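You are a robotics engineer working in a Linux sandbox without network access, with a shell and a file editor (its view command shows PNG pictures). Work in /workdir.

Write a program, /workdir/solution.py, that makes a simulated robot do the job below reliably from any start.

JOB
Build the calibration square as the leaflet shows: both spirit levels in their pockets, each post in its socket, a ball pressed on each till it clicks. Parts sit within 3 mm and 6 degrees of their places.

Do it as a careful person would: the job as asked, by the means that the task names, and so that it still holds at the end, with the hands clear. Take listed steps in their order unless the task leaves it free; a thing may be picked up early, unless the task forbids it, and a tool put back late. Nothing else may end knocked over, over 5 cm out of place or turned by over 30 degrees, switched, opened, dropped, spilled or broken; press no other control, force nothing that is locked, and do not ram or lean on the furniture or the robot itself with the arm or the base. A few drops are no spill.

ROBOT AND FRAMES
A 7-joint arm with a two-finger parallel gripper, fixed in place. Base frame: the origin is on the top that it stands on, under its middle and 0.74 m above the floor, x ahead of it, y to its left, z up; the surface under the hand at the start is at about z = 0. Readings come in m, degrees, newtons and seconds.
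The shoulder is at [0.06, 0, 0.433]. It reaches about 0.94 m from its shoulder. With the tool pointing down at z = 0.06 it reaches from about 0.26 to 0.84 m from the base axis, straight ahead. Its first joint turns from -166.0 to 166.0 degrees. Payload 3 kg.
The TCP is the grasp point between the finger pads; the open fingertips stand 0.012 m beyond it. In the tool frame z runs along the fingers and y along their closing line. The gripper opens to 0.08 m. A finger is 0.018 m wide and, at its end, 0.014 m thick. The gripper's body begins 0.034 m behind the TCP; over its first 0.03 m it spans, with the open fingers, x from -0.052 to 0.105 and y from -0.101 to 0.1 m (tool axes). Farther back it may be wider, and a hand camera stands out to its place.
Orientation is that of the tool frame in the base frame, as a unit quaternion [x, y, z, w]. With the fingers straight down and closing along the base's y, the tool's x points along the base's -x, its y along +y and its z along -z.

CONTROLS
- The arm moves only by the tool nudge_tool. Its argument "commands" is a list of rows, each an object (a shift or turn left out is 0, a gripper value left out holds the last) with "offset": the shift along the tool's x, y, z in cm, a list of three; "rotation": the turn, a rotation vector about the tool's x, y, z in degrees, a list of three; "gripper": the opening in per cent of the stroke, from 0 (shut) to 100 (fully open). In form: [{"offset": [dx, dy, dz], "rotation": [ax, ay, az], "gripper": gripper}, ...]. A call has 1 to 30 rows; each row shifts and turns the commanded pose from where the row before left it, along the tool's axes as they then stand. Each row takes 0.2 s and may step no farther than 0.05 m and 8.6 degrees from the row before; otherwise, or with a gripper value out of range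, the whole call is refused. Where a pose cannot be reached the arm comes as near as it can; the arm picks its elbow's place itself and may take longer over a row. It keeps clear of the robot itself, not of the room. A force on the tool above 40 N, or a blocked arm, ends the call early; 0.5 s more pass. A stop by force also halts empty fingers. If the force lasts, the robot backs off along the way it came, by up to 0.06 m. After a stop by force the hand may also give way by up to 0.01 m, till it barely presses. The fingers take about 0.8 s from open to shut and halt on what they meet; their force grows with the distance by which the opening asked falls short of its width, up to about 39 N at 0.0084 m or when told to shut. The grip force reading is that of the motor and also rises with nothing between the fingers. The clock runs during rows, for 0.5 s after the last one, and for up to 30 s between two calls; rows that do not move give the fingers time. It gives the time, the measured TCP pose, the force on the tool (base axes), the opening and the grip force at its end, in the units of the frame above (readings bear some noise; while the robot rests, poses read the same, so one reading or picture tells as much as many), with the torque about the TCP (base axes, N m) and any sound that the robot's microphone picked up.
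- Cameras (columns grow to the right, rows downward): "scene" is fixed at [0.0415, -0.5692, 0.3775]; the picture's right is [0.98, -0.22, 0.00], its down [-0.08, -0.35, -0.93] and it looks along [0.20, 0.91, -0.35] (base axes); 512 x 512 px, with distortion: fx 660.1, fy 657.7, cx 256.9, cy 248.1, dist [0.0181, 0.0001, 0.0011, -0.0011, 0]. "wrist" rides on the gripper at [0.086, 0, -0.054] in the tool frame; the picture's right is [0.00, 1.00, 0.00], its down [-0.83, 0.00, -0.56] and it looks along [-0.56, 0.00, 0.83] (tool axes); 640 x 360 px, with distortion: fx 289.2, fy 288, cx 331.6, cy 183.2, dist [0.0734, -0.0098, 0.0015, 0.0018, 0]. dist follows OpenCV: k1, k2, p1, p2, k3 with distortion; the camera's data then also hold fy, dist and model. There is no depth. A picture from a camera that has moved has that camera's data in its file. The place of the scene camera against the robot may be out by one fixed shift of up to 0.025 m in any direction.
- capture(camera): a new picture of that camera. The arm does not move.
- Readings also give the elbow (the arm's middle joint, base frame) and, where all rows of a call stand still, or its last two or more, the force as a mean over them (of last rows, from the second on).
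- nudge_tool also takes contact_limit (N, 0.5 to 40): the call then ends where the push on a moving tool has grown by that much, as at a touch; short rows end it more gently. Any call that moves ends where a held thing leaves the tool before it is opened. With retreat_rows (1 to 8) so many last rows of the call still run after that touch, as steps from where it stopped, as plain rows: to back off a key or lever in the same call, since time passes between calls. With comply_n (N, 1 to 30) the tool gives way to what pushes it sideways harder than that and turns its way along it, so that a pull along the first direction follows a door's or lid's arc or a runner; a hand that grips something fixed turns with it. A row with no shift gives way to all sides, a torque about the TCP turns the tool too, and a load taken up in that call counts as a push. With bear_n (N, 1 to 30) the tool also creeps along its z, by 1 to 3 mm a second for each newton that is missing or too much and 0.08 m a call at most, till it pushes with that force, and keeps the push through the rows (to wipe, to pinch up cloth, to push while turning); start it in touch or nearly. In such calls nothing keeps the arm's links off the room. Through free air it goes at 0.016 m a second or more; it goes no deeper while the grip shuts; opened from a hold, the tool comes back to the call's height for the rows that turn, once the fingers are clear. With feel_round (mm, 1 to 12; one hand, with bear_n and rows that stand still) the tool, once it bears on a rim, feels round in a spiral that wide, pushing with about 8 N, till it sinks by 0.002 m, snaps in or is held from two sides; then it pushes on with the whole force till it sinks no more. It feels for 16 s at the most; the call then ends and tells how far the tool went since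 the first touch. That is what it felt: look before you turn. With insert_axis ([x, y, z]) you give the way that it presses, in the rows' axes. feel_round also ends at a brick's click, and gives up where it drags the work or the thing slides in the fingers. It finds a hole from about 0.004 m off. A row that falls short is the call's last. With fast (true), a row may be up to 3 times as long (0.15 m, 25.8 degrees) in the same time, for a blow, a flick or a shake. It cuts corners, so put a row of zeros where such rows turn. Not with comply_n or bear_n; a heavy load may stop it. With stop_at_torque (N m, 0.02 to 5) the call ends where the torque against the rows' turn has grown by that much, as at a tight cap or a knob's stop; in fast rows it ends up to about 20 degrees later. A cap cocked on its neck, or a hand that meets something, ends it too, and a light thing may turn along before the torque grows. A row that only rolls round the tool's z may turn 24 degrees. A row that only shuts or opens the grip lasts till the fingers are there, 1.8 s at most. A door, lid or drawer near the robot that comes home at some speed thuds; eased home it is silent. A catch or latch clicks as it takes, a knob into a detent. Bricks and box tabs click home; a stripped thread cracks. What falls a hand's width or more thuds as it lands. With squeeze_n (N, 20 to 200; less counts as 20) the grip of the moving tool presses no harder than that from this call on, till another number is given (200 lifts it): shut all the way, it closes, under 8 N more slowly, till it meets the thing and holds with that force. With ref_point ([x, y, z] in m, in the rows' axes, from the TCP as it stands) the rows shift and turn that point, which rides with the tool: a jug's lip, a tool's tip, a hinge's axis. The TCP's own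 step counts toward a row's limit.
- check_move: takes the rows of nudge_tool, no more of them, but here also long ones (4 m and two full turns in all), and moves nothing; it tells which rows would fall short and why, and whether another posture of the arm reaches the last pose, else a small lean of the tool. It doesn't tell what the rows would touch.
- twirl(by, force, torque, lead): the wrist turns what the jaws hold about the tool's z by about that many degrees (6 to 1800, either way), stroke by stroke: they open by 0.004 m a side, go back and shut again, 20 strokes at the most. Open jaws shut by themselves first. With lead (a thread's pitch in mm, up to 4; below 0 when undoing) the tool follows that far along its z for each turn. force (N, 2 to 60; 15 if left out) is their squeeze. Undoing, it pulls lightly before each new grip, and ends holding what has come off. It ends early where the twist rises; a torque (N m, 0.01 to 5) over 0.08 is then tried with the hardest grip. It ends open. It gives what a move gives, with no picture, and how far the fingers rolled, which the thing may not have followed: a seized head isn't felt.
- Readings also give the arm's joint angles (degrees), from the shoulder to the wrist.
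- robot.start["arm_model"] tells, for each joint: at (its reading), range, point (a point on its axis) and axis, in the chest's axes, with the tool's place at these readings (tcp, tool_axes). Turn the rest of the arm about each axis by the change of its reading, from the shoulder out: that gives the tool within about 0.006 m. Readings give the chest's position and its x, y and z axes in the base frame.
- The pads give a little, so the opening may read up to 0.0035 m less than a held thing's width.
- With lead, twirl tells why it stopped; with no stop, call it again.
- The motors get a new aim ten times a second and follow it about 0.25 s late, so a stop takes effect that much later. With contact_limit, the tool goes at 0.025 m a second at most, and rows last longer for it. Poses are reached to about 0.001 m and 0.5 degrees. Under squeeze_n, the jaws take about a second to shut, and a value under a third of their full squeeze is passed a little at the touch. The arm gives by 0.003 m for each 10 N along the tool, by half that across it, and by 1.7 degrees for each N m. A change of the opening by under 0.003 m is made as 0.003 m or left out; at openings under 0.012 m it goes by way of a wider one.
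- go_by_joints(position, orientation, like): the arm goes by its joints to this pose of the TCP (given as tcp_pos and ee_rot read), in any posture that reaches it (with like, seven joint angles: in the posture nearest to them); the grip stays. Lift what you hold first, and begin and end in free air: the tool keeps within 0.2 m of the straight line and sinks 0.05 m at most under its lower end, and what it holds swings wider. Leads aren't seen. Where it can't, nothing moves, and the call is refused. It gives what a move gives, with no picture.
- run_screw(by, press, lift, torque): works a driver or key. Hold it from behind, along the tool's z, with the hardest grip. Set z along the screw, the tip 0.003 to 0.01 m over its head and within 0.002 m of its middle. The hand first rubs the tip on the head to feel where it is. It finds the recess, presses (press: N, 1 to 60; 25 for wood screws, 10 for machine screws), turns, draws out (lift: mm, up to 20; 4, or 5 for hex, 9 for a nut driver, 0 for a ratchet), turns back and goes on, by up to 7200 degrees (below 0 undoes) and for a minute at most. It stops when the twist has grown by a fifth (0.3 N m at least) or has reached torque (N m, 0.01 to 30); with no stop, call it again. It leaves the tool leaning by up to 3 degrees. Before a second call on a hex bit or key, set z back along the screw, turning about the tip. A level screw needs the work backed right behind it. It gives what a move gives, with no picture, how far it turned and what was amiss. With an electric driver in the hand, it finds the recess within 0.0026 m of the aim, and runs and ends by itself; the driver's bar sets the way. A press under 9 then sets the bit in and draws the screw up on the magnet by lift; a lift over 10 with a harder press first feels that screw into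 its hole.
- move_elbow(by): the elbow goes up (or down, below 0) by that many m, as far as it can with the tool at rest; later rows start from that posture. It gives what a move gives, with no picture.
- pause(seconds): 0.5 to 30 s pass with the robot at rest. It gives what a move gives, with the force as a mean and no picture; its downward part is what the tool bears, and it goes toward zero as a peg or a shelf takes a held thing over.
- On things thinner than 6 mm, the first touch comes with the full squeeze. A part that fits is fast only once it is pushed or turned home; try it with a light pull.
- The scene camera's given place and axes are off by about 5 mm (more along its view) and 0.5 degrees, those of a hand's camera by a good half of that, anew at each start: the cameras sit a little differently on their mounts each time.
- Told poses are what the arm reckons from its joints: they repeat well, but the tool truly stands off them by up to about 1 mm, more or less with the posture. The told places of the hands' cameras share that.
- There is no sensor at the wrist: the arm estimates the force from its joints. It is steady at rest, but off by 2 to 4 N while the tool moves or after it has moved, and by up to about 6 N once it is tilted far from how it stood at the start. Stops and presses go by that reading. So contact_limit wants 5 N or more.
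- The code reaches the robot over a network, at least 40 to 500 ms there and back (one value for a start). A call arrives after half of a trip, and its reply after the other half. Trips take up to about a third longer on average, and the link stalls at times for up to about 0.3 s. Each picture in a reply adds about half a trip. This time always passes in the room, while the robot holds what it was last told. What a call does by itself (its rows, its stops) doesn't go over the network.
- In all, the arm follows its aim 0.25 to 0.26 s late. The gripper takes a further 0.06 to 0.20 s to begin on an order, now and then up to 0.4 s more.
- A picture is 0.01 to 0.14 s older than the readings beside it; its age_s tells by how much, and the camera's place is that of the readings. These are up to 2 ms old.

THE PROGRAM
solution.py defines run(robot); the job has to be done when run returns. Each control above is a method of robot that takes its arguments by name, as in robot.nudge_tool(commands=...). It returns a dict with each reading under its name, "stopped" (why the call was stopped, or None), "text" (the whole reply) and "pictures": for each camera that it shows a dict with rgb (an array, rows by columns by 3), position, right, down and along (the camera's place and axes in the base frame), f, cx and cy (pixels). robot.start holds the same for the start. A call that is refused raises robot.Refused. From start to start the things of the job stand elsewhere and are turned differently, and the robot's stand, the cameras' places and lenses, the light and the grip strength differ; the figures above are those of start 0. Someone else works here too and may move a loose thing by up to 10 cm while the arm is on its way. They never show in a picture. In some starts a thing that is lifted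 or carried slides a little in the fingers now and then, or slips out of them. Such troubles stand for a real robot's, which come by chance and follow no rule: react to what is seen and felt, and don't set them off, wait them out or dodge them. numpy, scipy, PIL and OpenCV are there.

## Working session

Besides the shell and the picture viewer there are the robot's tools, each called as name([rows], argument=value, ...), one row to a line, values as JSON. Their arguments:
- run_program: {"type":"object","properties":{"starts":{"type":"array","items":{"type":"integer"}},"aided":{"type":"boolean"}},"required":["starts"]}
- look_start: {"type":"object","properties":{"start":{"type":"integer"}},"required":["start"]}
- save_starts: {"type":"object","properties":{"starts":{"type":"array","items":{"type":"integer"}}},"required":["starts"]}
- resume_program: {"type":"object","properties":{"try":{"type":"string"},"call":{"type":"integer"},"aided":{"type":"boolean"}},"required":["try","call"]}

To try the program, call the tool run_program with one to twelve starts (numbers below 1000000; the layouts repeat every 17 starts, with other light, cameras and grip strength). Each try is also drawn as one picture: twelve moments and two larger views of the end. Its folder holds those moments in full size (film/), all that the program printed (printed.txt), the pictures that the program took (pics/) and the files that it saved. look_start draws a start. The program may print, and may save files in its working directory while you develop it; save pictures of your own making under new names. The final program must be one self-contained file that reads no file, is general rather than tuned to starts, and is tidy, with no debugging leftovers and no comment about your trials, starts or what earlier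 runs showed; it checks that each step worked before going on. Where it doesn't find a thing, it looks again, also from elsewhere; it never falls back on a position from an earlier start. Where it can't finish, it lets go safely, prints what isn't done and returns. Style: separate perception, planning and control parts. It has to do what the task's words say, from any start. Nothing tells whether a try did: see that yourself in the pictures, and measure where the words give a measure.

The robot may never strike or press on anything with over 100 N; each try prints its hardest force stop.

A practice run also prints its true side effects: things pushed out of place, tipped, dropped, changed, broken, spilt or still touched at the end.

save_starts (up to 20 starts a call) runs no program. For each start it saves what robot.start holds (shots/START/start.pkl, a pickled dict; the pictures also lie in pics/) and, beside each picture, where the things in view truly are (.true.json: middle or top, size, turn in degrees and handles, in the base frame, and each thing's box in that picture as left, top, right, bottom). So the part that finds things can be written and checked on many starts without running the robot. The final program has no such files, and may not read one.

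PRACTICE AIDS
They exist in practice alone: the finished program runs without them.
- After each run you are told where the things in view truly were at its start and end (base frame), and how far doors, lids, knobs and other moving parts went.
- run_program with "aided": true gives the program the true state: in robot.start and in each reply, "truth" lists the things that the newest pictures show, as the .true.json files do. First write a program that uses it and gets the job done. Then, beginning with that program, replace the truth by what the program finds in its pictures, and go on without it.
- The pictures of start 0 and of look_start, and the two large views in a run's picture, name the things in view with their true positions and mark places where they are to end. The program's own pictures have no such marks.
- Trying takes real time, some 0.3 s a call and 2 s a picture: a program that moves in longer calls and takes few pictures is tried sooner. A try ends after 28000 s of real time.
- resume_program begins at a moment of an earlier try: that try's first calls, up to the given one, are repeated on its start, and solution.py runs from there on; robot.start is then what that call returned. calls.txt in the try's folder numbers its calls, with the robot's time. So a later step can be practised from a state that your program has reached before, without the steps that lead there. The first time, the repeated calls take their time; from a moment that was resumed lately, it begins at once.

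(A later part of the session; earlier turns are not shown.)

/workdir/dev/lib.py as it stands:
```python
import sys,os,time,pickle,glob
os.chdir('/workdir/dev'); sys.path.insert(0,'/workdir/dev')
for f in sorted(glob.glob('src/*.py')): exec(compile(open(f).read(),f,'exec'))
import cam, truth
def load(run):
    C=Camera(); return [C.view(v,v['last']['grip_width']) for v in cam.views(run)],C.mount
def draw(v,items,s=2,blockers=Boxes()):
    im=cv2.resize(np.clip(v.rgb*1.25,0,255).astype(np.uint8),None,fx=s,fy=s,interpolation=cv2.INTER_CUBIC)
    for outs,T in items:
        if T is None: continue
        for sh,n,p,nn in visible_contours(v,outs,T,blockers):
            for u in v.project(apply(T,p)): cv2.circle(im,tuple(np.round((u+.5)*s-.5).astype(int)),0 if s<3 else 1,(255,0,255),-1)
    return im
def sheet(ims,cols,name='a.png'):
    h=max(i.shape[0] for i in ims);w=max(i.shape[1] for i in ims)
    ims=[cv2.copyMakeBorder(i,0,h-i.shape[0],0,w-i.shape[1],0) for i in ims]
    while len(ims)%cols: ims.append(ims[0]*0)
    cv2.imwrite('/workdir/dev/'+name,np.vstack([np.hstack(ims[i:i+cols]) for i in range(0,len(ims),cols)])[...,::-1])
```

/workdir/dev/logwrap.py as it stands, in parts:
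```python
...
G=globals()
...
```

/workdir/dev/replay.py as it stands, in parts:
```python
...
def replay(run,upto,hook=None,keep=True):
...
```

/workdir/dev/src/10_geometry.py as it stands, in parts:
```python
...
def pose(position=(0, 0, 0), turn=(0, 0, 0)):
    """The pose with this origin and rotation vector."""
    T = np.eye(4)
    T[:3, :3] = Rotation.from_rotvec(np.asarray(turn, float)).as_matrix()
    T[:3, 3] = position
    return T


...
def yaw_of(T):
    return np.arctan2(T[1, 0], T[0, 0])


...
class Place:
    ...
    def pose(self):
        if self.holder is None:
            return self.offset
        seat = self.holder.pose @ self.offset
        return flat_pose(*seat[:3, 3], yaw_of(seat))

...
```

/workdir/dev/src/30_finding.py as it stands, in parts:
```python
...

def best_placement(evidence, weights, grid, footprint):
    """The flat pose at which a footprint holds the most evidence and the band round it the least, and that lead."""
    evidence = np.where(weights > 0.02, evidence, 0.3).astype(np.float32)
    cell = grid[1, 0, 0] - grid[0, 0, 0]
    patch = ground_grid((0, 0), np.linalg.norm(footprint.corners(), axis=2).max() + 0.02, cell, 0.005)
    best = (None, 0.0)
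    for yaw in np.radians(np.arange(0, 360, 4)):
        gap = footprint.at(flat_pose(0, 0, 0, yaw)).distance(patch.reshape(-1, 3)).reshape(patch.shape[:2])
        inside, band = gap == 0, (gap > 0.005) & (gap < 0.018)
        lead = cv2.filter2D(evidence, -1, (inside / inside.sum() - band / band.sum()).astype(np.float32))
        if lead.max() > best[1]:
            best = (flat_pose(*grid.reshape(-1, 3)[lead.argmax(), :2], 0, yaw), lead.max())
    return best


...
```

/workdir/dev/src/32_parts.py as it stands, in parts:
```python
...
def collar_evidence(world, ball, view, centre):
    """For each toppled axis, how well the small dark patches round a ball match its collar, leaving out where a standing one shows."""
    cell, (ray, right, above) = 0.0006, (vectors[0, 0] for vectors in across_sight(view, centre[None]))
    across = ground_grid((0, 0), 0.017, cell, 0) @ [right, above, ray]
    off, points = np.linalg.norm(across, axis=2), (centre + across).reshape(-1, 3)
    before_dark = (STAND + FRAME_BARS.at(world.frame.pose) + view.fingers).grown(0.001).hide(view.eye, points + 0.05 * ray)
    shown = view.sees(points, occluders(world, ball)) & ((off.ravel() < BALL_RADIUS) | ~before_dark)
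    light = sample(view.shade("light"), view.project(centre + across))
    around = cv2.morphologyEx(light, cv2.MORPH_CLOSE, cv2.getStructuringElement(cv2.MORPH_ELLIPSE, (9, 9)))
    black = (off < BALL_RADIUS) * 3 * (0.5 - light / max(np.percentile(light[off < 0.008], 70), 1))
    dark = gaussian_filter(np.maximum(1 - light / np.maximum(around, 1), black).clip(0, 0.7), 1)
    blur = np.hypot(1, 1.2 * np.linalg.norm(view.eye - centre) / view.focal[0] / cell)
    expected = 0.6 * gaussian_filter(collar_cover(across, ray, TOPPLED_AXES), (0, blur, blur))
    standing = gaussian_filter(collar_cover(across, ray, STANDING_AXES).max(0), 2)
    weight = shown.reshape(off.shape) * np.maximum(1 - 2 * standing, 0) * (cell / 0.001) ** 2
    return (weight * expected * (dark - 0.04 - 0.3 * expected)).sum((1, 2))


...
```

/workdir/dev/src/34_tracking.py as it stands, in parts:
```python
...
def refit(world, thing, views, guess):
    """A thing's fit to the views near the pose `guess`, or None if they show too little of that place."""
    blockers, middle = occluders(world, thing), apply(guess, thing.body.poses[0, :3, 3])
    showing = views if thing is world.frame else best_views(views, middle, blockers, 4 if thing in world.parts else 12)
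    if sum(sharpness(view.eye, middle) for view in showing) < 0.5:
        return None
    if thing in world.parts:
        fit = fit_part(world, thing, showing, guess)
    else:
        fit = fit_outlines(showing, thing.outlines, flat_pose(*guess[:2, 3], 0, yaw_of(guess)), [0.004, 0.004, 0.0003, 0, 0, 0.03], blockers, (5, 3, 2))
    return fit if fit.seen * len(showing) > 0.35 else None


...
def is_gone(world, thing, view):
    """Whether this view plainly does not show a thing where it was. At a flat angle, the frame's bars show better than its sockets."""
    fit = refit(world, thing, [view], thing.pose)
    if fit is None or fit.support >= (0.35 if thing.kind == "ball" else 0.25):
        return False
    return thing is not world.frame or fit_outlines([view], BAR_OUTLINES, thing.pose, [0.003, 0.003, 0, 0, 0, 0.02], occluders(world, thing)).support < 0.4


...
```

run_program(starts=[98,99,100,101,102,103,104,105,106,107,108,109], aided=true)

```text
start 98: the program ran to its end; ended at 604 s after 360 calls; force stops 0; side effects: none; picture: runs/031_start98/film.png
truly, at the start (base frame, m): calibration frame middle [0.104, 0.514, 0.016], turned 25.0 degrees; spirit level middle [0.375, 0.501, 0.008], turned 127.0 degrees; spirit level middle [0.352, 0.163, 0.008], turned -52.0 degrees; red post middle [0.223, 0.739, 0.032], turned -50.0 degrees; yellow post middle [0.16, 0.816, 0.052], turned -50.0 degrees; green post middle [0.255, 0.701, 0.042], turned -50.0 degrees; blue post middle [0.191, 0.778, 0.062], turned -50.0 degrees; marker ball middle [0.346, 0.196, 0.01], turned 114.0 degrees; marker ball middle [0.203, 0.244, 0.01], turned -40.0 degrees; marker ball middle [0.211, 0.102, 0.01], turned -180.0 degrees; marker ball middle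 [0.398, 0.173, 0.01], turned 152.0 degrees
truly, at the end (base frame, m): calibration frame middle [0.104, 0.514, 0.016], turned 25.0 degrees; spirit level middle [0.176, 0.474, 0.026], turned 25.0 degrees; spirit level middle [0.004, 0.467, 0.026], turned 115.0 degrees; red post middle [0.033, 0.406, 0.044], turned 123.0 degrees; yellow post middle [0.119, 0.447, 0.064], turned 110.0 degrees; green post middle [0.232, 0.5, 0.054], turned -143.0 degrees; blue post middle [-0.025, 0.528, 0.074], turned 156.0 degrees; marker ball middle [0.232, 0.5, 0.092], turned -116.0 degrees; marker ball middle [0.119, 0.447, 0.112], turned -89.0 degrees; marker ball middle [-0.025, 0.528, 0.132], turned -94.0 degrees; marker ball middle [0.033, 0.406, 0.072], turned -152.0 degrees; leaflet middle [0.558, 0.507, 0.133], turned -91.0 degrees; post board middle [0.207, 0.759, 0.01], turned -51.0 degrees; ball board middle [0.3, 0.24, 0.009], turned -90.0 degrees
real 844 s cpu 57 s calls 361

start 99: the program ran to its end; ended at 878 s after 499 calls; force stops 0; side effects: none; picture: runs/031_start99/film.png
truly, at the start (base frame, m): calibration frame middle [0.396, 0.281, 0.016], turned 8.0 degrees; spirit level middle [0.737, 0.454, 0.008], turned 139.0 degrees; spirit level middle [0.588, 0.452, 0.008], turned -136.0 degrees; red post middle [0.136, 0.327, 0.032], turned -11.0 degrees; yellow post middle [0.038, 0.346, 0.052], turned -11.0 degrees; green post middle [0.185, 0.318, 0.042], turned -11.0 degrees; blue post middle [0.087, 0.337, 0.062], turned -11.0 degrees; marker ball middle [0.683, 0.345, 0.01], turned 74.0 degrees; marker ball middle [0.617, 0.443, 0.01], turned 159.0 degrees; marker ball middle [0.738, 0.224, 0.01], turned 117.0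 degrees; marker ball middle [0.679, 0.134, 0.01], turned -115.0 degrees; leaflet middle [0.305, 0.526, 0.133], turned -3.0 degrees; post board middle [0.112, 0.332, 0.01], turned -11.0 degrees; ball board middle [0.66, 0.3, 0.009], turned 0.0 degrees
truly, at the end (base frame, m): calibration frame middle [0.396, 0.281, 0.016], turned 8.0 degrees; spirit level middle [0.287, 0.267, 0.026], turned 98.0 degrees; spirit level middle [0.453, 0.221, 0.026], turned -173.0 degrees; red post middle [0.296, 0.199, 0.044], turned -4.0 degrees; yellow post middle [0.39, 0.212, 0.064], turned 131.0 degrees; green post middle [0.514, 0.229, 0.054], turned 172.0 degrees; blue post middle [0.278, 0.334, 0.074], turned 131.0 degrees; marker ball middle [0.39, 0.212, 0.112], turned 66.0 degrees; marker ball middle [0.278, 0.334, 0.132], turned -120.0 degrees; marker ball middle [0.514, 0.229, 0.092], turned -177.0 degrees; marker ball middle [0.296, 0.199, 0.072], turned -126.0 degrees; post board middle [0.109, 0.333, 0.01], turned -10.0 degrees; leaflet middle [0.305, 0.526, 0.133], turned -3.0 degrees; ball board middle [0.66, 0.3, 0.009], turned 0.0 degrees
At the level in the short arm: the spirit level does not seem to sit right.
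At the level in the short arm: the spirit level is turned otherwise than it seemed.
At the level in the short arm: the spirit level is turned otherwise than it seemed.
At the level in the short arm: the spirit level is turned otherwise than it seemed.
At the level in the short arm: the spirit level is turned otherwise than it seemed.
At the level in the short arm: the spirit level is turned otherwise than it seemed.
At the level in the short arm: the spirit level is turned otherwise than it seemed.
real 1077 s cpu 86 s calls 500

start 100: the program ran to its end; ended at 738 s after 457 calls; force stops 0; side effects: none; picture: runs/031_start100/film.png
truly, at the start (base frame, m): calibration frame middle [0.199, -0.317, 0.016], turned -74.0 degrees; spirit level middle [0.105, -0.763, 0.008], turned -136.0 degrees; spirit level middle [0.063, -0.583, 0.008], turned 38.0 degrees; red post middle [0.302, -0.072, 0.032], turned -59.0 degrees; yellow post middle [0.251, 0.014, 0.052], turned -59.0 degrees; green post middle [0.328, -0.114, 0.042], turned -59.0 degrees; blue post middle [0.276, -0.029, 0.062], turned -59.0 degrees; marker ball middle [0.227, -0.521, 0.01], turned -130.0 degrees; marker ball middle [0.276, -0.778, 0.01], turned 34.0 degrees; marker ball middle [0.36, -0.484, 0.01], turned -83.0 degrees; marker ball middle [0.216, -0.647, 0.01], turned 83.0 degrees; leaflet middle [0.52, -0.285, 0.133], turned -100.0 degrees; post board middle [0.289, -0.05, 0.01], turned -59.0 degrees
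truly, at the end (base frame, m): calibration frame middle [0.199, -0.317, 0.016], turned -74.0 degrees; spirit level middle [0.169, -0.211, 0.026], turned 15.0 degrees; spirit level middle [0.147, -0.381, 0.026], turned 106.0 degrees; red post middle [0.103, -0.23, 0.044], turned -118.0 degrees; yellow post middle [0.129, -0.321, 0.064], turned 165.0 degrees; green post middle [0.164, -0.441, 0.054], turned -118.0 degrees; blue post middle [0.234, -0.193, 0.074], turned -88.0 degrees; marker ball middle [0.103, -0.23, 0.072], turned -110.0 degrees; marker ball middle [0.234, -0.193, 0.132], turned -46.0 degrees; marker ball middle [0.129, -0.321, 0.112], turned -21.0 degrees; marker ball middle [0.164, -0.441, 0.092], turned -61.0 degrees; ball board middle [0.3, -0.61, 0.009], turned -90.0 degrees
At the ball on the blue post: the arm stopped on its way: the held thing left the tool; the commanded pose is now the measured one.
Backing off: the ball slipped out of the fingers.
real 969 s cpu 123 s calls 458

start 101: the program ran to its end; ended at 523 s after 370 calls; force stops 0; side effects: none; picture: runs/031_start101/film.png
truly, at the start (base frame, m): calibration frame middle [0.439, 0.048, 0.016], turned -111.0 degrees; spirit level middle [0.638, -0.003, 0.008], turned 26.0 degrees; spirit level middle [0.826, 0.009, 0.008], turned -49.0 degrees; red post middle [0.269, 0.315, 0.032], turned -2.0 degrees; yellow post middle [0.169, 0.318, 0.052], turned -2.0 degrees; green post middle [0.319, 0.313, 0.042], turned -2.0 degrees; blue post middle [0.219, 0.317, 0.062], turned -2.0 degrees; marker ball middle [0.749, 0.213, 0.022], turned -14.0 degrees; marker ball middle [0.835, 0.316, 0.01], turned 72.0 degrees; marker ball middle [0.427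, 0.327, 0.01], turned -177.0 degrees; marker ball middle [0.651, 0.333, 0.01], turned 67.0 degrees; leaflet middle [0.445, 0.492, 0.133], turned 7.0 degrees; ball board middle [0.705, 0.209, 0.009], turned -7.0 degrees; post board middle [0.244, 0.316, 0.01], turned -2.0 degrees
truly, at the end (base frame, m): calibration frame middle [0.439, 0.048, 0.016], turned -111.0 degrees; spirit level middle [0.359, 0.027, 0.026], turned 69.0 degrees; spirit level middle [0.479, 0.151, 0.026], turned 159.0 degrees; red post middle [0.416, 0.175, 0.044], turned 66.0 degrees; yellow post middle [0.381, 0.087, 0.064], turned -36.0 degrees; green post middle [0.337, -0.03, 0.054], turned -51.0 degrees; blue post middle [0.542, 0.127, 0.074], turned -111.0 degrees; marker ball middle [0.381, 0.087, 0.112], turned -109.0 degrees; marker ball middle [0.542, 0.127, 0.132], turned -144.0 degrees; marker ball middle [0.337, -0.03, 0.092], turned -139.0 degrees; marker ball middle [0.416, 0.175, 0.072], turned 61.0 degrees; post board middle [0.243, 0.316, 0.01], turned -2.0 degrees; leaflet middle [0.445, 0.492, 0.133], turned 7.0 degrees; ball board middle [0.705, 0.209, 0.009], turned -7.0 degrees
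real 752 s cpu 58 s calls 371

start 102: the program ran to its end; ended at 667 s after 513 calls; force stops 0; side effects: none; picture: runs/031_start102/film.png
truly, at the start (base frame, m): calibration frame middle [0.214, 0.32, 0.016], turned -150.0 degrees; spirit level middle [0.158, 0.09, 0.008], turned 156.0 degrees; spirit level middle [0.228, 0.13, 0.008], turned 123.0 degrees; red post middle [0.282, 0.583, 0.032], turned -110.0 degrees; yellow post middle [0.316, 0.677, 0.052], turned -110.0 degrees; green post middle [0.265, 0.536, 0.042], turned -110.0 degrees; blue post middle [0.299, 0.63, 0.062], turned -110.0 degrees; marker ball middle [0.344, -0.079, 0.01], turned 83.0 degrees; marker ball middle [0.27, -0.127, 0.01], turned -97.0 degrees; marker ball middle [0.207, -0.027, 0.01], turned -175.0 degrees; marker ball middle [0.374, 0.046, 0.01], turned 158.0 degrees; ball board middle [0.3, 0.04, 0.009], turned -90.0 degrees; leaflet middle [0.535, 0.384, 0.133], turned -87.0 degrees
truly, at the end (base frame, m): calibration frame middle [0.214, 0.32, 0.016], turned -150.0 degrees; spirit level middle [0.31, 0.375, 0.026], turned 120.0 degrees; spirit level middle [0.139, 0.355, 0.026], turned 31.0 degrees; red post middle [0.276, 0.433, 0.044], turned 101.0 degrees; yellow post middle [0.193, 0.386, 0.064], turned -112.0 degrees; green post middle [0.085, 0.324, 0.054], turned 86.0 degrees; blue post middle [0.343, 0.316, 0.074], turned 72.0 degrees; marker ball middle [0.085, 0.324, 0.092], turned -142.0 degrees; marker ball middle [0.193, 0.386, 0.112], turned -37.0 degrees; marker ball middle [0.343, 0.316, 0.132], turned -145.0 degrees; marker ball middle [0.276, 0.433, 0.072], turned -111.0 degrees; leaflet middle [0.535, 0.384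, 0.133], turned -87.0 degrees; post board middle [0.29, 0.608, 0.01], turned -110.0 degrees
At the level in the short arm: the arm cannot go down here.
At the level in the short arm: the arm cannot go down here.
At the level in the short arm: the arm cannot go down here.
real 891 s cpu 73 s calls 514

start 103: the program ran to its end; ended at 503 s after 380 calls; force stops 0; side effects: none; picture: runs/031_start103/film.png
truly, at the start (base frame, m): calibration frame middle [0.414, 0.106, 0.016], turned -104.0 degrees; spirit level middle [0.377, 0.28, 0.008], turned -3.0 degrees; spirit level middle [0.617, 0.376, 0.008], turned -102.0 degrees; red post middle [0.314, 0.333, 0.032], turned 2.0 degrees; yellow post middle [0.214, 0.329, 0.052], turned 2.0 degrees; green post middle [0.363, 0.334, 0.042], turned 2.0 degrees; blue post middle [0.264, 0.331, 0.062], turned 2.0 degrees; marker ball middle [0.766, 0.31, 0.022], turned -54.0 degrees; marker ball middle [0.799, 0.18, 0.01], turned 27.0 degrees; marker ball middle [0.542, 0.325, 0.01], turned 81.0 degrees; marker ball middle [0.618, 0.134, 0.01], turned -172.0 degrees; leaflet middle [0.413, 0.532, 0.133], turned 3.0 degrees; post board middle [0.289, 0.332, 0.01], turned 2.0 degrees; ball board middle [0.679, 0.314, 0.009], turned 2.0 degrees
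truly, at the end (base frame, m): calibration frame middle [0.414, 0.106, 0.016], turned -104.0 degrees; spirit level middle [0.44, 0.213, 0.026], turned -14.0 degrees; spirit level middle [0.337, 0.076, 0.026], turned 76.0 degrees; red post middle [0.374, 0.229, 0.044], turned 80.0 degrees; yellow post middle [0.351, 0.137, 0.064], turned -115.0 degrees; green post middle [0.322, 0.015, 0.054], turned -10.0 degrees; blue post middle [0.505, 0.197, 0.074], turned -43.0 degrees; marker ball middle [0.505, 0.197, 0.132], turned 112.0 degrees; marker ball middle [0.374, 0.229, 0.072], turned -91.0 degrees; marker ball middle [0.351, 0.137, 0.112], turned 38.0 degrees; marker ball middle [0.322, 0.015, 0.092], turned 159.0 degrees; post board middle [0.288, 0.332, 0.01], turned 2.0 degrees
real 758 s cpu 67 s calls 381

start 104: the program ran to its end; ended at 524 s after 368 calls; force stops 0; side effects: none; picture: runs/031_start104/film.png
truly, at the start (base frame, m): calibration frame middle [0.357, 0.214, 0.016], turned -83.0 degrees; spirit level middle [0.519, 0.185, 0.008], turned 40.0 degrees; spirit level middle [0.672, 0.163, 0.008], turned 91.0 degrees; green post middle [0.177, 0.387, 0.042], turned -35.0 degrees; blue post middle [0.095, 0.444, 0.062], turned -35.0 degrees; marker ball middle [0.756, 0.175, 0.01], turned -37.0 degrees; marker ball middle [0.628, 0.118, 0.01], turned 165.0 degrees; marker ball middle [0.54, 0.117, 0.01], turned -43.0 degrees; marker ball middle [0.553, 0.379, 0.01], turned 141.0 degrees; ball board middle [0.66, 0.3, 0.009], turned 0.0 degrees; leaflet middle [0.501, 0.524, 0.133], turned -4.0 degrees
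truly, at the end (base frame, m): calibration frame middle [0.357, 0.214, 0.016], turned -83.0 degrees; spirit level middle [0.344, 0.324, 0.026], turned 7.0 degrees; spirit level middle [0.296, 0.158, 0.026], turned 97.0 degrees; red post middle [0.277, 0.315, 0.044], turned 41.0 degrees; yellow post middle [0.288, 0.221, 0.064], turned -100.0 degrees; green post middle [0.303, 0.097, 0.054], turned -57.0 degrees; blue post middle [0.411, 0.332, 0.074], turned 138.0 degrees; marker ball middle [0.277, 0.315, 0.072], turned -134.0 degrees; marker ball middle [0.303, 0.097, 0.092], turned 157.0 degrees; marker ball middle [0.288, 0.221, 0.112], turned -51.0 degrees; marker ball middle [0.411, 0.332, 0.132], turned -137.0 degrees; leaflet middle [0.501, 0.524, 0.133], turned -4.0 degrees; ball board middle [0.66, 0.3, 0.009], turned 0.0 degrees
At the ball on the blue post: the ball is no longer where it was.
real 747 s cpu 63 s calls 369

start 105: the program ran to its end; ended at 569 s after 405 calls; force stops 0; side effects: none; picture: runs/031_start105/film.png
truly, at the start (base frame, m): calibration frame middle [0.102, -0.267, 0.016], turned -163.0 degrees; spirit level middle [0.062, -0.704, 0.008], turned -143.0 degrees; spirit level middle [0.159, -0.63, 0.008], turned -110.0 degrees; red post middle [0.287, -0.028, 0.032], turned -122.0 degrees; yellow post middle [0.34, 0.057, 0.052], turned -122.0 degrees; green post middle [0.261, -0.07, 0.042], turned -122.0 degrees; blue post middle [0.314, 0.015, 0.062], turned -122.0 degrees; marker ball middle [0.322, -0.268, 0.01], turned 86.0 degrees; marker ball middle [0.245, -0.645, 0.01], turned -118.0 degrees; marker ball middle [0.251, -0.719, 0.01], turned -177.0 degrees; marker ball middle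 [0.375, -0.359, 0.01], turned -33.0 degrees; leaflet middle [0.53, -0.289, 0.133], turned -88.0 degrees; ball board middle [0.3, -0.61, 0.009], turned -90.0 degrees
truly, at the end (base frame, m): calibration frame middle [0.102, -0.267, 0.016], turned -163.0 degrees; spirit level middle [0.207, -0.235, 0.026], turned -73.0 degrees; spirit level middle [0.036, -0.217, 0.026], turned -164.0 degrees; red post middle [0.187, -0.17, 0.044], turned -90.0 degrees; yellow post middle [0.096, -0.198, 0.064], turned 150.0 degrees; green post middle [-0.023, -0.235, 0.054], turned 152.0 degrees; blue post middle [0.227, -0.299, 0.074], turned 178.0 degrees; marker ball middle [0.187, -0.17, 0.072], turned 58.0 degrees; marker ball middle [0.096, -0.198, 0.112], turned -40.0 degrees; marker ball middle [-0.023, -0.235, 0.092], turned -114.0 degrees; marker ball middle [0.227, -0.299, 0.132], turned -120.0 degrees; ball board middle [0.3, -0.61, 0.009], turned -90.0 degrees; leaflet middle [0.53, -0.289, 0.133], turned -88.0 degrees
real 793 s cpu 82 s calls 406

start 106: the program ran to its end; ended at 513 s after 354 calls; force stops 0; side effects: none; picture: runs/031_start106/film.png
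truly, at the start (base frame, m): calibration frame middle [0.49, 0.286, 0.016], turned -105.0 degrees; spirit level middle [0.04, 0.327, 0.008], turned -44.0 degrees; spirit level middle [0.148, 0.306, 0.008], turned -172.0 degrees; red post middle [0.784, 0.273, 0.032], turned 148.0 degrees; yellow post middle [0.869, 0.22, 0.052], turned 148.0 degrees; green post middle [0.742, 0.299, 0.042], turned 148.0 degrees; blue post middle [0.827, 0.247, 0.062], turned 148.0 degrees; marker ball middle [0.297, 0.331, 0.01], turned 164.0 degrees; marker ball middle [0.283, 0.28, 0.01], turned 74.0 degrees; marker ball middle [0.117, 0.267, 0.01], turned 34.0 degrees; marker ball middle [0.271, 0.209, 0.01], turned -23.0 degrees; leaflet middle [0.59, -0.053, 0.133], turned 168.0 degrees; post board middle [0.806, 0.26, 0.01], turned 148.0 degrees; ball board middle [0.19, 0.15, 0.009], turned 180.0 degrees
truly, at the end (base frame, m): calibration frame middle [0.49, 0.286, 0.016], turned -105.0 degrees; spirit level middle [0.412, 0.257, 0.026], turned -105.0 degrees; spirit level middle [0.52, 0.392, 0.026], turned -15.0 degrees; red post middle [0.454, 0.41, 0.044], turned 16.0 degrees; yellow post middle [0.429, 0.318, 0.064], turned 13.0 degrees; green post middle [0.396, 0.198, 0.054], turned -19.0 degrees; blue post middle [0.585, 0.374, 0.074], turned -18.0 degrees; marker ball middle [0.454, 0.41, 0.072], turned 17.0 degrees; marker ball middle [0.396, 0.198, 0.092], turned 177.0 degrees; marker ball middle [0.585, 0.374, 0.132], turned -71.0 degrees; marker ball middle [0.429, 0.318, 0.112], turned 21.0 degrees; leaflet middle [0.59, -0.053, 0.133], turned 168.0 degrees; post board middle [0.806, 0.26, 0.01], turned 148.0 degrees
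real 738 s cpu 60 s calls 355

start 107: the program ran to its end; ended at 1687 s after 1100 calls; force stops 0; side effects: square post0 is still touched; picture: runs/031_start107/film.png
truly, at the start (base frame, m): calibration frame middle [0.532, -0.18, 0.016], turned 98.0 degrees; spirit level middle [0.233, -0.23, 0.008], turned 38.0 degrees; spirit level middle [0.242, -0.117, 0.008], turned -135.0 degrees; red post middle [0.774, -0.187, 0.032], turned -155.0 degrees; yellow post middle [0.865, -0.145, 0.052], turned -155.0 degrees; green post middle [0.729, -0.208, 0.042], turned -155.0 degrees; blue post middle [0.82, -0.166, 0.062], turned -155.0 degrees; marker ball middle [0.103, -0.27, 0.01], turned 119.0 degrees; marker ball middle [0.183, -0.237, 0.01], turned -121.0 degrees; marker ball middle [0.363, -0.375, 0.009], turned -140.0 degrees; marker ball middle [0.133, -0.371, 0.01], turned -12.0 degrees; leaflet middle [0.52, -0.486, 0.133], turned 179.0 degrees; ball board middle [0.283, -0.324, 0.009], turned -175.0 degrees
truly, at the end (base frame, m): calibration frame middle [0.532, -0.18, 0.016], turned 98.0 degrees; spirit level middle [0.592, -0.124, 0.026], turned -82.0 degrees; spirit level middle [0.546, -0.289, 0.026], turned -173.0 degrees; red post middle [0.414, -0.189, 0.033], turned 21.0 degrees; yellow post middle [0.601, -0.186, 0.064], turned -11.0 degrees; green post middle [0.584, -0.062, 0.054], turned 41.0 degrees; marker ball middle [0.103, -0.27, 0.01], turned 119.0 degrees; marker ball middle [0.183, -0.237, 0.01], turned -121.0 degrees; marker ball middle [0.363, -0.375, 0.009], turned -140.0 degrees; marker ball middle [0.414, -0.161, 0.031], turned -24.0 degrees; ball board middle [0.283, -0.324, 0.009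], turned -175.0 degrees; leaflet middle [0.52, -0.486, 0.133], turned 179.0 degrees; post board middle [0.797, -0.176, 0.01], turned -156.0 degrees
At the level in the short arm: the arm stopped on its way: the held thing left the tool; the commanded pose is now the measured one.
Backing off: the spirit level slipped out of the fingers.
At the level in the short arm: the spirit level is no longer where it was.
At the level in the short arm: the spirit level is turned otherwise than it seemed.
At the level in the short arm: the spirit level is turned otherwise than it seemed.
At the level in the short arm: the spirit level is turned otherwise than it seemed.
At the blue post: the blue post slipped out of the fingers.
At the blue post: no part for it is in reach.
At the blue post: no part for it is in reach.
At the blue post: no part for it is in reach.
At the blue post: no part for it is in reach.
At the ball on the red post: the ball did not click.
At the red post: the hand met something on its way down.
At the red post: the hand met something on its way down.
At the red post: the hand met something on its way down.
At the red post: the hand met something on its way down.
At the red post: the hand met something on its way down.
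At the red post: the hand met something on its way down.
At the red post: the hand met something on its way down.
At the red post: the ball is no longer where it was.
ine 2300, in g
    try: r=f(*a,**k)
           ~^^^^^^^^
  File "solution.py", line 2076, in put
    self._lower(self.way.stop(share))
    ~~~~~~~~~~~^^^^^^^^^^^^^^^^^^^^^^
  File "solution.py", line 2015, in _lower
    if not self.arm.slide(*goals, touch=self.BUMP):
           ~~~~~~~~~~~~~~^^^^^^^^^^^^^^^^^^^^^^^^^
  File "solution.py", line 1933, in slide
    if not self._send("nudge_tool", commands=rows[first:first + self.MAX_ROWS], **limit):
           ~~~~~~~~~~^^^^^^^^^^^^^^^^^^^^^^^^^^^^^^^^^^^^^^^^^^^^^^^^^^^^^^^^^^^^^^^^^^^
  File "solution.py", line 1890, in _send
    self.reply = getattr(self.robot, control)(**arguments)
                 ~~~~~~~~~~~~~~~~~~~~~~~~~~~~^^^^^^^^^^^^^
  File "solution.py", line 2288, in call
    if len(s.log)>MAXCALLS: raise RuntimeError('too many calls')
                            ^^^^^^^^^^^^^^^^^^^^^^^^^^^^^^^^^^^^
RuntimeError: too many calls

real 2384 s cpu 317 s calls 1101

start 108: the program ran to its end; ended at 567 s after 382 calls; force stops 2, the hardest at 123 N; side effects: none; picture: runs/031_start108/film.png
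truly, at the start (base frame, m): calibration frame middle [0.501, 0.084, 0.016], turned -133.0 degrees; spirit level middle [0.163, -0.189, 0.008], turned 147.0 degrees; spirit level middle [0.291, 0.004, 0.008], turned -91.0 degrees; red post middle [0.675, 0.308, 0.032], turned -159.0 degrees; yellow post middle [0.768, 0.344, 0.052], turned -159.0 degrees; green post middle [0.628, 0.29, 0.042], turned -159.0 degrees; blue post middle [0.722, 0.326, 0.062], turned -159.0 degrees; marker ball middle [0.242, -0.231, 0.01], turned 24.0 degrees; marker ball middle [0.201, -0.149, 0.01], turned 49.0 degrees; marker ball middle [0.29, 0.05, 0.01], turned -61.0 degrees; marker ball middle [0.388, -0.098, 0.022], turned -158.0 degrees; leaflet middle [0.668, -0.059, 0.133], turned -138.0 degrees; ball board middle [0.341, -0.134, 0.009], turned -128.0 degrees
truly, at the end (base frame, m): calibration frame middle [0.501, 0.084, 0.016], turned -133.0 degrees; spirit level middle [0.419, 0.095, 0.026], turned -133.0 degrees; spirit level middle [0.576, 0.164, 0.026], turned -43.0 degrees; red post middle [0.527, 0.21, 0.044], turned 64.0 degrees; yellow post middle [0.462, 0.141, 0.064], turned 8.0 degrees; green post middle [0.377, 0.049, 0.054], turned 6.0 degrees; blue post middle [0.626, 0.118, 0.074], turned 51.0 degrees; marker ball middle [0.527, 0.21, 0.072], turned 161.0 degrees; marker ball middle [0.626, 0.118, 0.132], turned -171.0 degrees; marker ball middle [0.377, 0.049, 0.092], turned -43.0 degrees; marker ball middle [0.462, 0.141, 0.112], turned 130.0 degrees; leaflet middle [0.668, -0.059, 0.133], turned -138.0 degrees; ball board middle [0.341, -0.134, 0.009], turned -128.0 degrees; post board middle [0.697, 0.318, 0.01], turned -159.0 degrees
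Looking round: the arm stopped on its way: the force on the tool passed its limit at 123 N (the readings are from after the stop); the commanded pose is now the measured one.
Looking round: the arm stopped on its way: the force on the tool passed its limit at 40 N (the readings are from after the stop); the commanded pose is now the measured one.
real 806 s cpu 55 s calls 383

start 109: the program ran to its end; ended at 808 s after 483 calls; force stops 0; side effects: none; picture: runs/031_start109/film.png
truly, at the start (base frame, m): calibration frame middle [0.533, 0.269, 0.016], turned -38.0 degrees; spirit level middle [0.441, 0.141, 0.008], turned 65.0 degrees; spirit level middle [0.257, -0.151, 0.008], turned 114.0 degrees; red post middle [0.713, 0.384, 0.032], turned -119.0 degrees; yellow post middle [0.762, 0.472, 0.052], turned -119.0 degrees; green post middle [0.689, 0.341, 0.042], turned -119.0 degrees; blue post middle [0.738, 0.428, 0.062], turned -119.0 degrees; marker ball middle [0.429, -0.056, 0.01], turned 114.0 degrees; marker ball middle [0.534, -0.015, 0.01], turned -132.0 degrees; marker ball middle [0.429, 0.082, 0.01], turned -102.0 degrees; marker ball middle [0.342, 0.16, 0.01], turned 38.0 degrees; post board middle [0.725, 0.406, 0.01], turned -119.0 degrees; ball board middle [0.382, -0.043, 0.009], turned -135.0 degrees; leaflet middle [0.72, -0.054, 0.133], turned -136.0 degrees
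truly, at the end (base frame, m): calibration frame middle [0.533, 0.269, 0.016], turned -38.0 degrees; spirit level middle [0.446, 0.337, 0.026], turned -128.0 degrees; spirit level middle [0.529, 0.187, 0.026], turned -37.0 degrees; red post middle [0.405, 0.283, 0.044], turned 68.0 degrees; yellow post middle [0.48, 0.225, 0.064], turned 51.0 degrees; green post middle [0.579, 0.149, 0.054], turned 129.0 degrees; blue post middle [0.487, 0.39, 0.074], turned 70.0 degrees; marker ball middle [0.48, 0.225, 0.112], turned 32.0 degrees; marker ball middle [0.405, 0.283, 0.072], turned -139.0 degrees; marker ball middle [0.579, 0.149, 0.092], turned 101.0 degrees; marker ball middle [0.487, 0.39, 0.132], turned 91.0 degrees; ball board middle [0.382, -0.043, 0.009], turned -135.0 degrees
At the level in the long arm: the spirit level is no longer where it was.
Looking round: the arm stopped on its way: the held thing left the tool; the commanded pose is now the measured one.
Looking round: the spirit level slipped out of the fingers.
At the level in the short arm: no part for it is in reach.
At the yellow post: the yellow post slipped out of the fingers.
real 1032 s cpu 97 s calls 484
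```

```bash
cd /workdir/dev; python - <<'E'
import pickle,numpy as np
L=pickle.load(open('/workdir/runs/031_start108/log.pkl','rb'))
for i,(n,k,r) in enumerate(L[:34]):
    if n=='capture': continue
    print(i,n,np.round(k.get('position',[]),3),np.round(k.get('like',[])).astype(int),'->',r.get('tcp_pos'),np.round(r.get('joint angles',[])).astype(int),r.get('ft_force'),str(r.get('stopped'))[:50])
E
head -8 ../runs/031_start108/trace.txt | cut -c1-200
```

```text
0 start [] [] -> [0.4815, -0.1523, 0.2717] [-20  -1   0 147   0  34 -20] [0.0, 0.0, 0.0] None
2 nudge_tool [] [] -> [0.4816, -0.1526, 0.3805] [-19 -13  -1 142   0  52 -20] [0.5, -0.7, -1.2] None
3 go_by_joints [ 0.482 -0.152  0.38 ] [-21 -13  -1 141   6  53  80] -> [0.4813, -0.1525, 0.3799] [-22 -13   0 141   7  52  79] [0.3, 0.4, -0.4] None
5 go_by_joints [ 0.482 -0.152  0.38 ] [-20 -11   0 138   0  58   0] -> [0.4813, -0.152, 0.3795] [-18 -11  -2 138   0  58   0] [0.8, 1.3, -1.6] None
7 go_by_joints [ 0.482 -0.152  0.38 ] [-19 -13   1 141  -6  52 -85] -> [0.4815, -0.1524, 0.3803] [-17 -13  -2 142  -7  52 -84] [0.1, -0.7, -0.3] None
9 go_by_joints [ 0.482 -0.152  0.38 ] [ -20  -16    0  145    0   45 -180] -> [0.4818, -0.1522, 0.3799] [ -19  -16   -1  145    0   46 -180] [0.4, -1.6, -1.0] None
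11 go_by_joints [0.481 0.048 0.38 ] [  9 -13   1 140 -10  61 -45] -> [0.4813, 0.0482, 0.3799] [  9 -13   1 140 -10  61 -44] [1.0, 0.0, -1.5] None
13 go_by_joints [ 0.525 -0.135  0.381] [-18  -4   1 130   2  60  13] -> [0.5258, -0.1349, 0.3818] [-14  -4  -3 130   1  60  13] [-1.3, 1.2, -0.5] None
14 go_by_joints [ 0.481 -0.352  0.38 ] [-45   5   1 120  14  59  69] -> [0.4807, -0.3519, 0.38] [-41   5  -2 120  14  58  69] [0.0, -0.4, -1.4] None
16 go_by_joints [ 0.681 -0.152  0.38 ] [-18  23   2  93   8  73  41] -> [0.5051, -0.3371, 0.3818] [-40   6  -1 118  14  60  66] [-1.6, 0.2, 0.0] the force on the tool passed its limit at 123 N (t
17 go_by_joints [ 0.681 -0.152  0.38 ] [-18  23   2  93   8  73  41] -> [0.5065, -0.337, 0.3818] [-40   6   0 118  14  60  66] [0.7, -1.2, -1.9] the force on the tool passed its limit at 40 N (th
18 go_by_joints [ 0.681 -0.152  0.38 ] [ -8  21  -3  98 -11  66 -66] -> [0.6806, -0.1512, 0.3798] [ -9  20  -2  98 -12  66 -66] [0.4, -0.5, -0.7] None
20 go_by_joints [ 0.538 -0.231  0.402] [ -24   -3    0  127   -9   52 -109] -> [0.5381, -0.2312, 0.4027] [ -19   -3   -5  127   -9   52 -109] [1.0, -0.1, -1.1] None
21 go_by_joints [ 0.381 -0.252  0.38 ] [ -39  -26    2  156   -6   38 -153] -> [0.3806, -0.2516, 0.3798] [ -37  -26    0  156   -8   38 -152] [-0.1, 0.2, -0.2] None
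23 nudge_tool [] [] -> [0.3809, -0.2516, 0.3797] [ -37  -26    0  156   -8   39 -152] [0.0, 0.2, -0.2] None
24 go_by_joints [ 0.32  -0.203  0.2  ] [ -34   -4   -4  169   -1   16 -157] -> [0.3201, -0.203, 0.1997] [ -32   -4   -6  169   -2   16 -157] [1.6, -0.7, -0.5] None
25 go_by_joints [ 0.239 -0.277  0.2  ] [-46  -4 -12 169  -3  16 -22] -> [0.2384, -0.2771, 0.1996] [-45  -4 -13 169  -4  16 -22] [1.2, 0.8, -1.0] None
26 go_by_joints [ 0.195 -0.21   0.2  ] [-48 -10  -7 170 -14  39 -10] -> [0.1949, -0.2102, 0.2] [-47 -10  -9 170 -14  39 -10] [1.3, 0.1, -1.7] None
27 go_by_joints [ 0.195 -0.21   0.132] [-48   8  -8 168 -17  23  -7] -> [0.1957, -0.2103, 0.1315] [-46   8  -9 168 -16  23  -7] [0.5, 0.3, 0.0] None
29 check_move [] [] -> None [] None None
30 nudge_tool [] [] -> [0.1744, -0.1961, 0.0549] [-44  29 -12 165 -19   6  -4] [1.8, -0.8, -0.5] None
32 nudge_tool [] [] -> [0.1657, -0.1913, 0.0214] [-44  38 -13 162 -19  -1  -3] [-0.4, -0.5, -0.9] None
  10 update_world 5 views missing ['frame', 'leaflet', 'post board', 'ball board', 'spirit level', 'spirit level', 'red post', 'yellow post', 'blue post', 'green post', 'ball', 'ball', 'ball', 'ball']
  16 update_world 7 views missing ['frame', 'leaflet', 'post board', 'ball board', 'spirit level', 'spirit level', 'red post', 'yellow post', 'blue post', 'green post', 'ball', 'ball', 'ball', 'ball']
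  22 update_world 9 views missing [] (13s)
  22 plan_pick spirit level c1.0 at [ 0.164 -0.19   0.02 ] yaw 147 tilt 20 open 23 rise 20 -> None (3s)
  29 track spirit level n1 sup 1.00 seen 1.00 d [ 2.2 -0.5 -0. ] turn [ 0.   0.  -0.1] 
  31 track spirit level n2 sup 1.00 seen 1.00 d [-0.   0.   1.5] turn [ 0.   0.  -0.1] 
  33 track spirit level n3 sup 0.98 seen 1.00 d [ 0.   0.  -0.2] turn [ 0.   0.  -0.1] 
  36 fit_hold sup 0.97 seen 0.48 d [ 0.1 -0.4  0. ] turn [ 0.2 -0.4 -0.6] 
```

View /workdir/runs/031_start108/film.png

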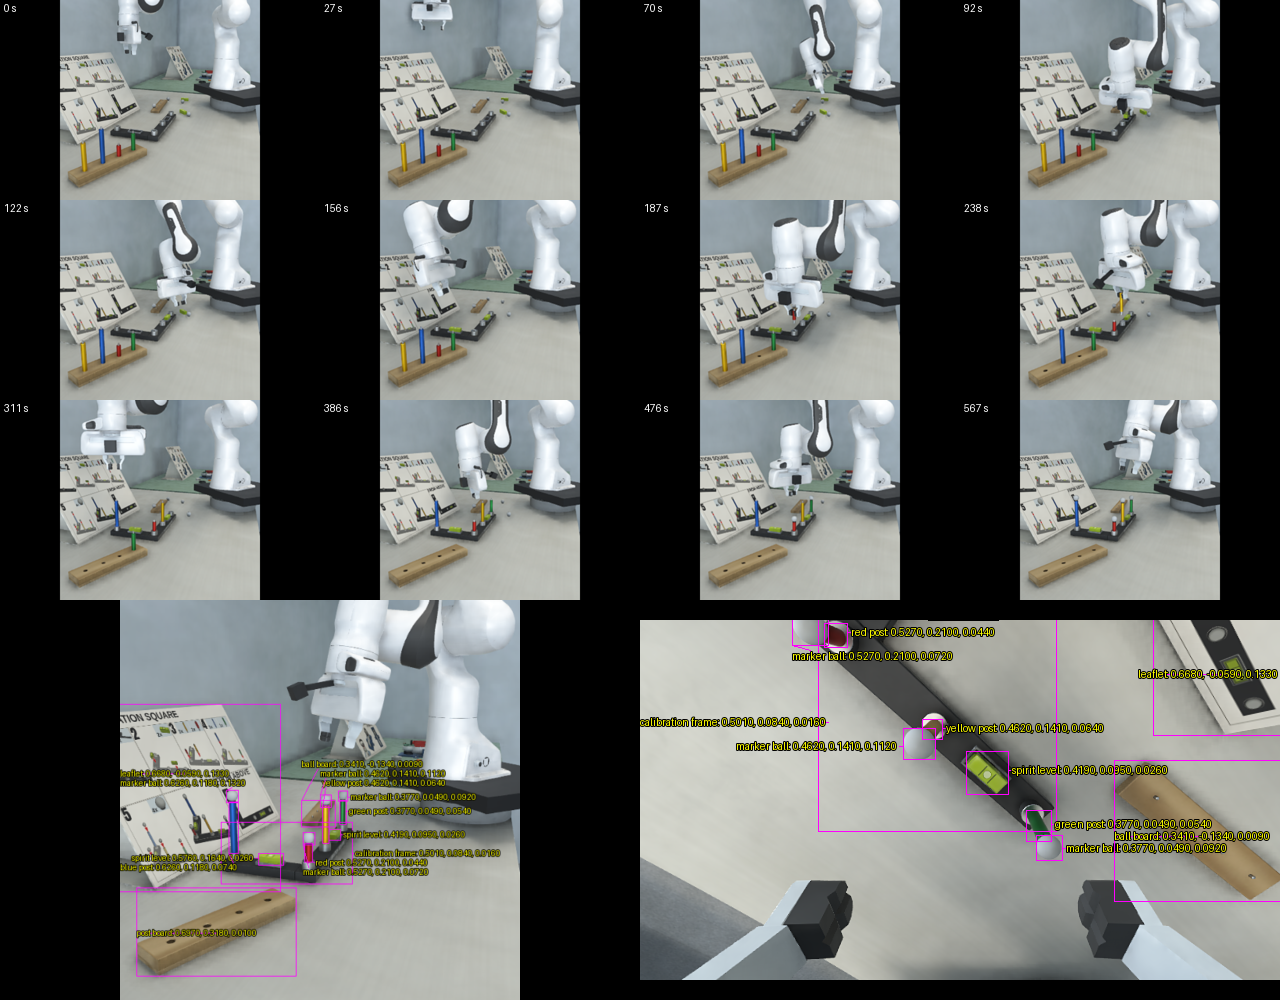

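```bash
cd /workdir/dev; cat > q11.py <<'E'
from lib import *
import replay as R_,io,contextlib
run=sys.argv[1]
def hook(G,R):
    fo=G['fit_outlines']; bp=G['best_placement']
    def f(*a,**k):
        r=fo(*a,**k)
        if a[1] is G['BAR_OUTLINES'] or len(a[1])==10: sys.stderr.write('%d fit n%d sup %.2f seen %.2f %s yaw %.0f\n'%(R.i,len(a[1]),r.support,r.seen,r.pose[:2,3].round(3),np.degrees(yaw_of(r.pose))))
        return r
    def b(e,w,g,fp):
        r=bp(e,w,g,fp)
        if fp is G['FRAME_BARS']: sys.stderr.write('%d lead %.2f %s yaw %.0f\n'%(R.i,r[1],r[0][:2,3].round(3),np.degrees(yaw_of(r[0])))); cv2.imwrite('/tmp/m%d.png'%R.i,(np.where(w>.02,e,.3)*255).astype(np.uint8))
        return r
    G['fit_outlines']=f; G['best_placement']=b
with contextlib.redirect_stdout(io.StringIO()): G,J,V,L=R_.replay(run,int(sys.argv[2]),hook)
sheet([np.clip(v.rgb,0,255).astype(np.uint8) for v in list(V.values())[:5]]+[cv2.resize(cv2.imread('/tmp/m10.png'),(360,360))],2)
E
OMP_NUM_THREADS=1 python q11.py 031_start108 22; grep -l "update_world 5 views missing \['frame'" ../runs/0{2,3}*/trace.txt | wc -l;  grep -lE "update_world 5 views missing \[('frame', )?'leaflet'" ../runs/0{2,3}*/trace.txt | wc -l; ls -d ../runs/0{2,3}*/trace.txt | wc -l; grep -HE "update_world (7|8|9|1.) views missing \[('frame', )?'leaflet'" ../runs/0{2,3}*/trace.txt | cut -c9-90
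```

```text
1
36
107
026_start72/trace.txt:  18 update_world 8 views missing ['leaflet'] (8s)
026_start72/trace.txt:  24 update_world 11 views missing ['leaflet'] (9s)
026_start72/trace.txt:  31 update_world 14 views missing ['leaflet'] (6s)
026_start72/trace.txt:  39 update_world 17 views missing ['leaflet'] (6s)
028_start91/trace.txt:  18 update_world 8 views missing ['leaflet'] (9s)
031_start108/trace.txt:  16 update_world 7 views missing ['frame', 'leaflet', 'pos10 lead 0.66 [0.524 0.192] yaw -132
10 fit n2 sup 0.63 seen 0.60 [0.538 0.2  ] yaw -135
10 fit n10 sup 0.38 seen 0.47 [0.531 0.2  ] yaw -133
16 lead 0.64 [0.524 0.196] yaw -132
16 fit n2 sup 0.73 seen 0.54 [0.53  0.202] yaw -133
16 fit n10 sup 0.53 seen 0.41 [0.526 0.203] yaw -133
22 lead 0.65 [0.524 0.196] yaw -132
22 fit n2 sup 0.71 seen 0.60 [0.526 0.204] yaw -133
22 fit n10 sup 0.84 seen 0.44 [0.527 0.211] yaw -133
```

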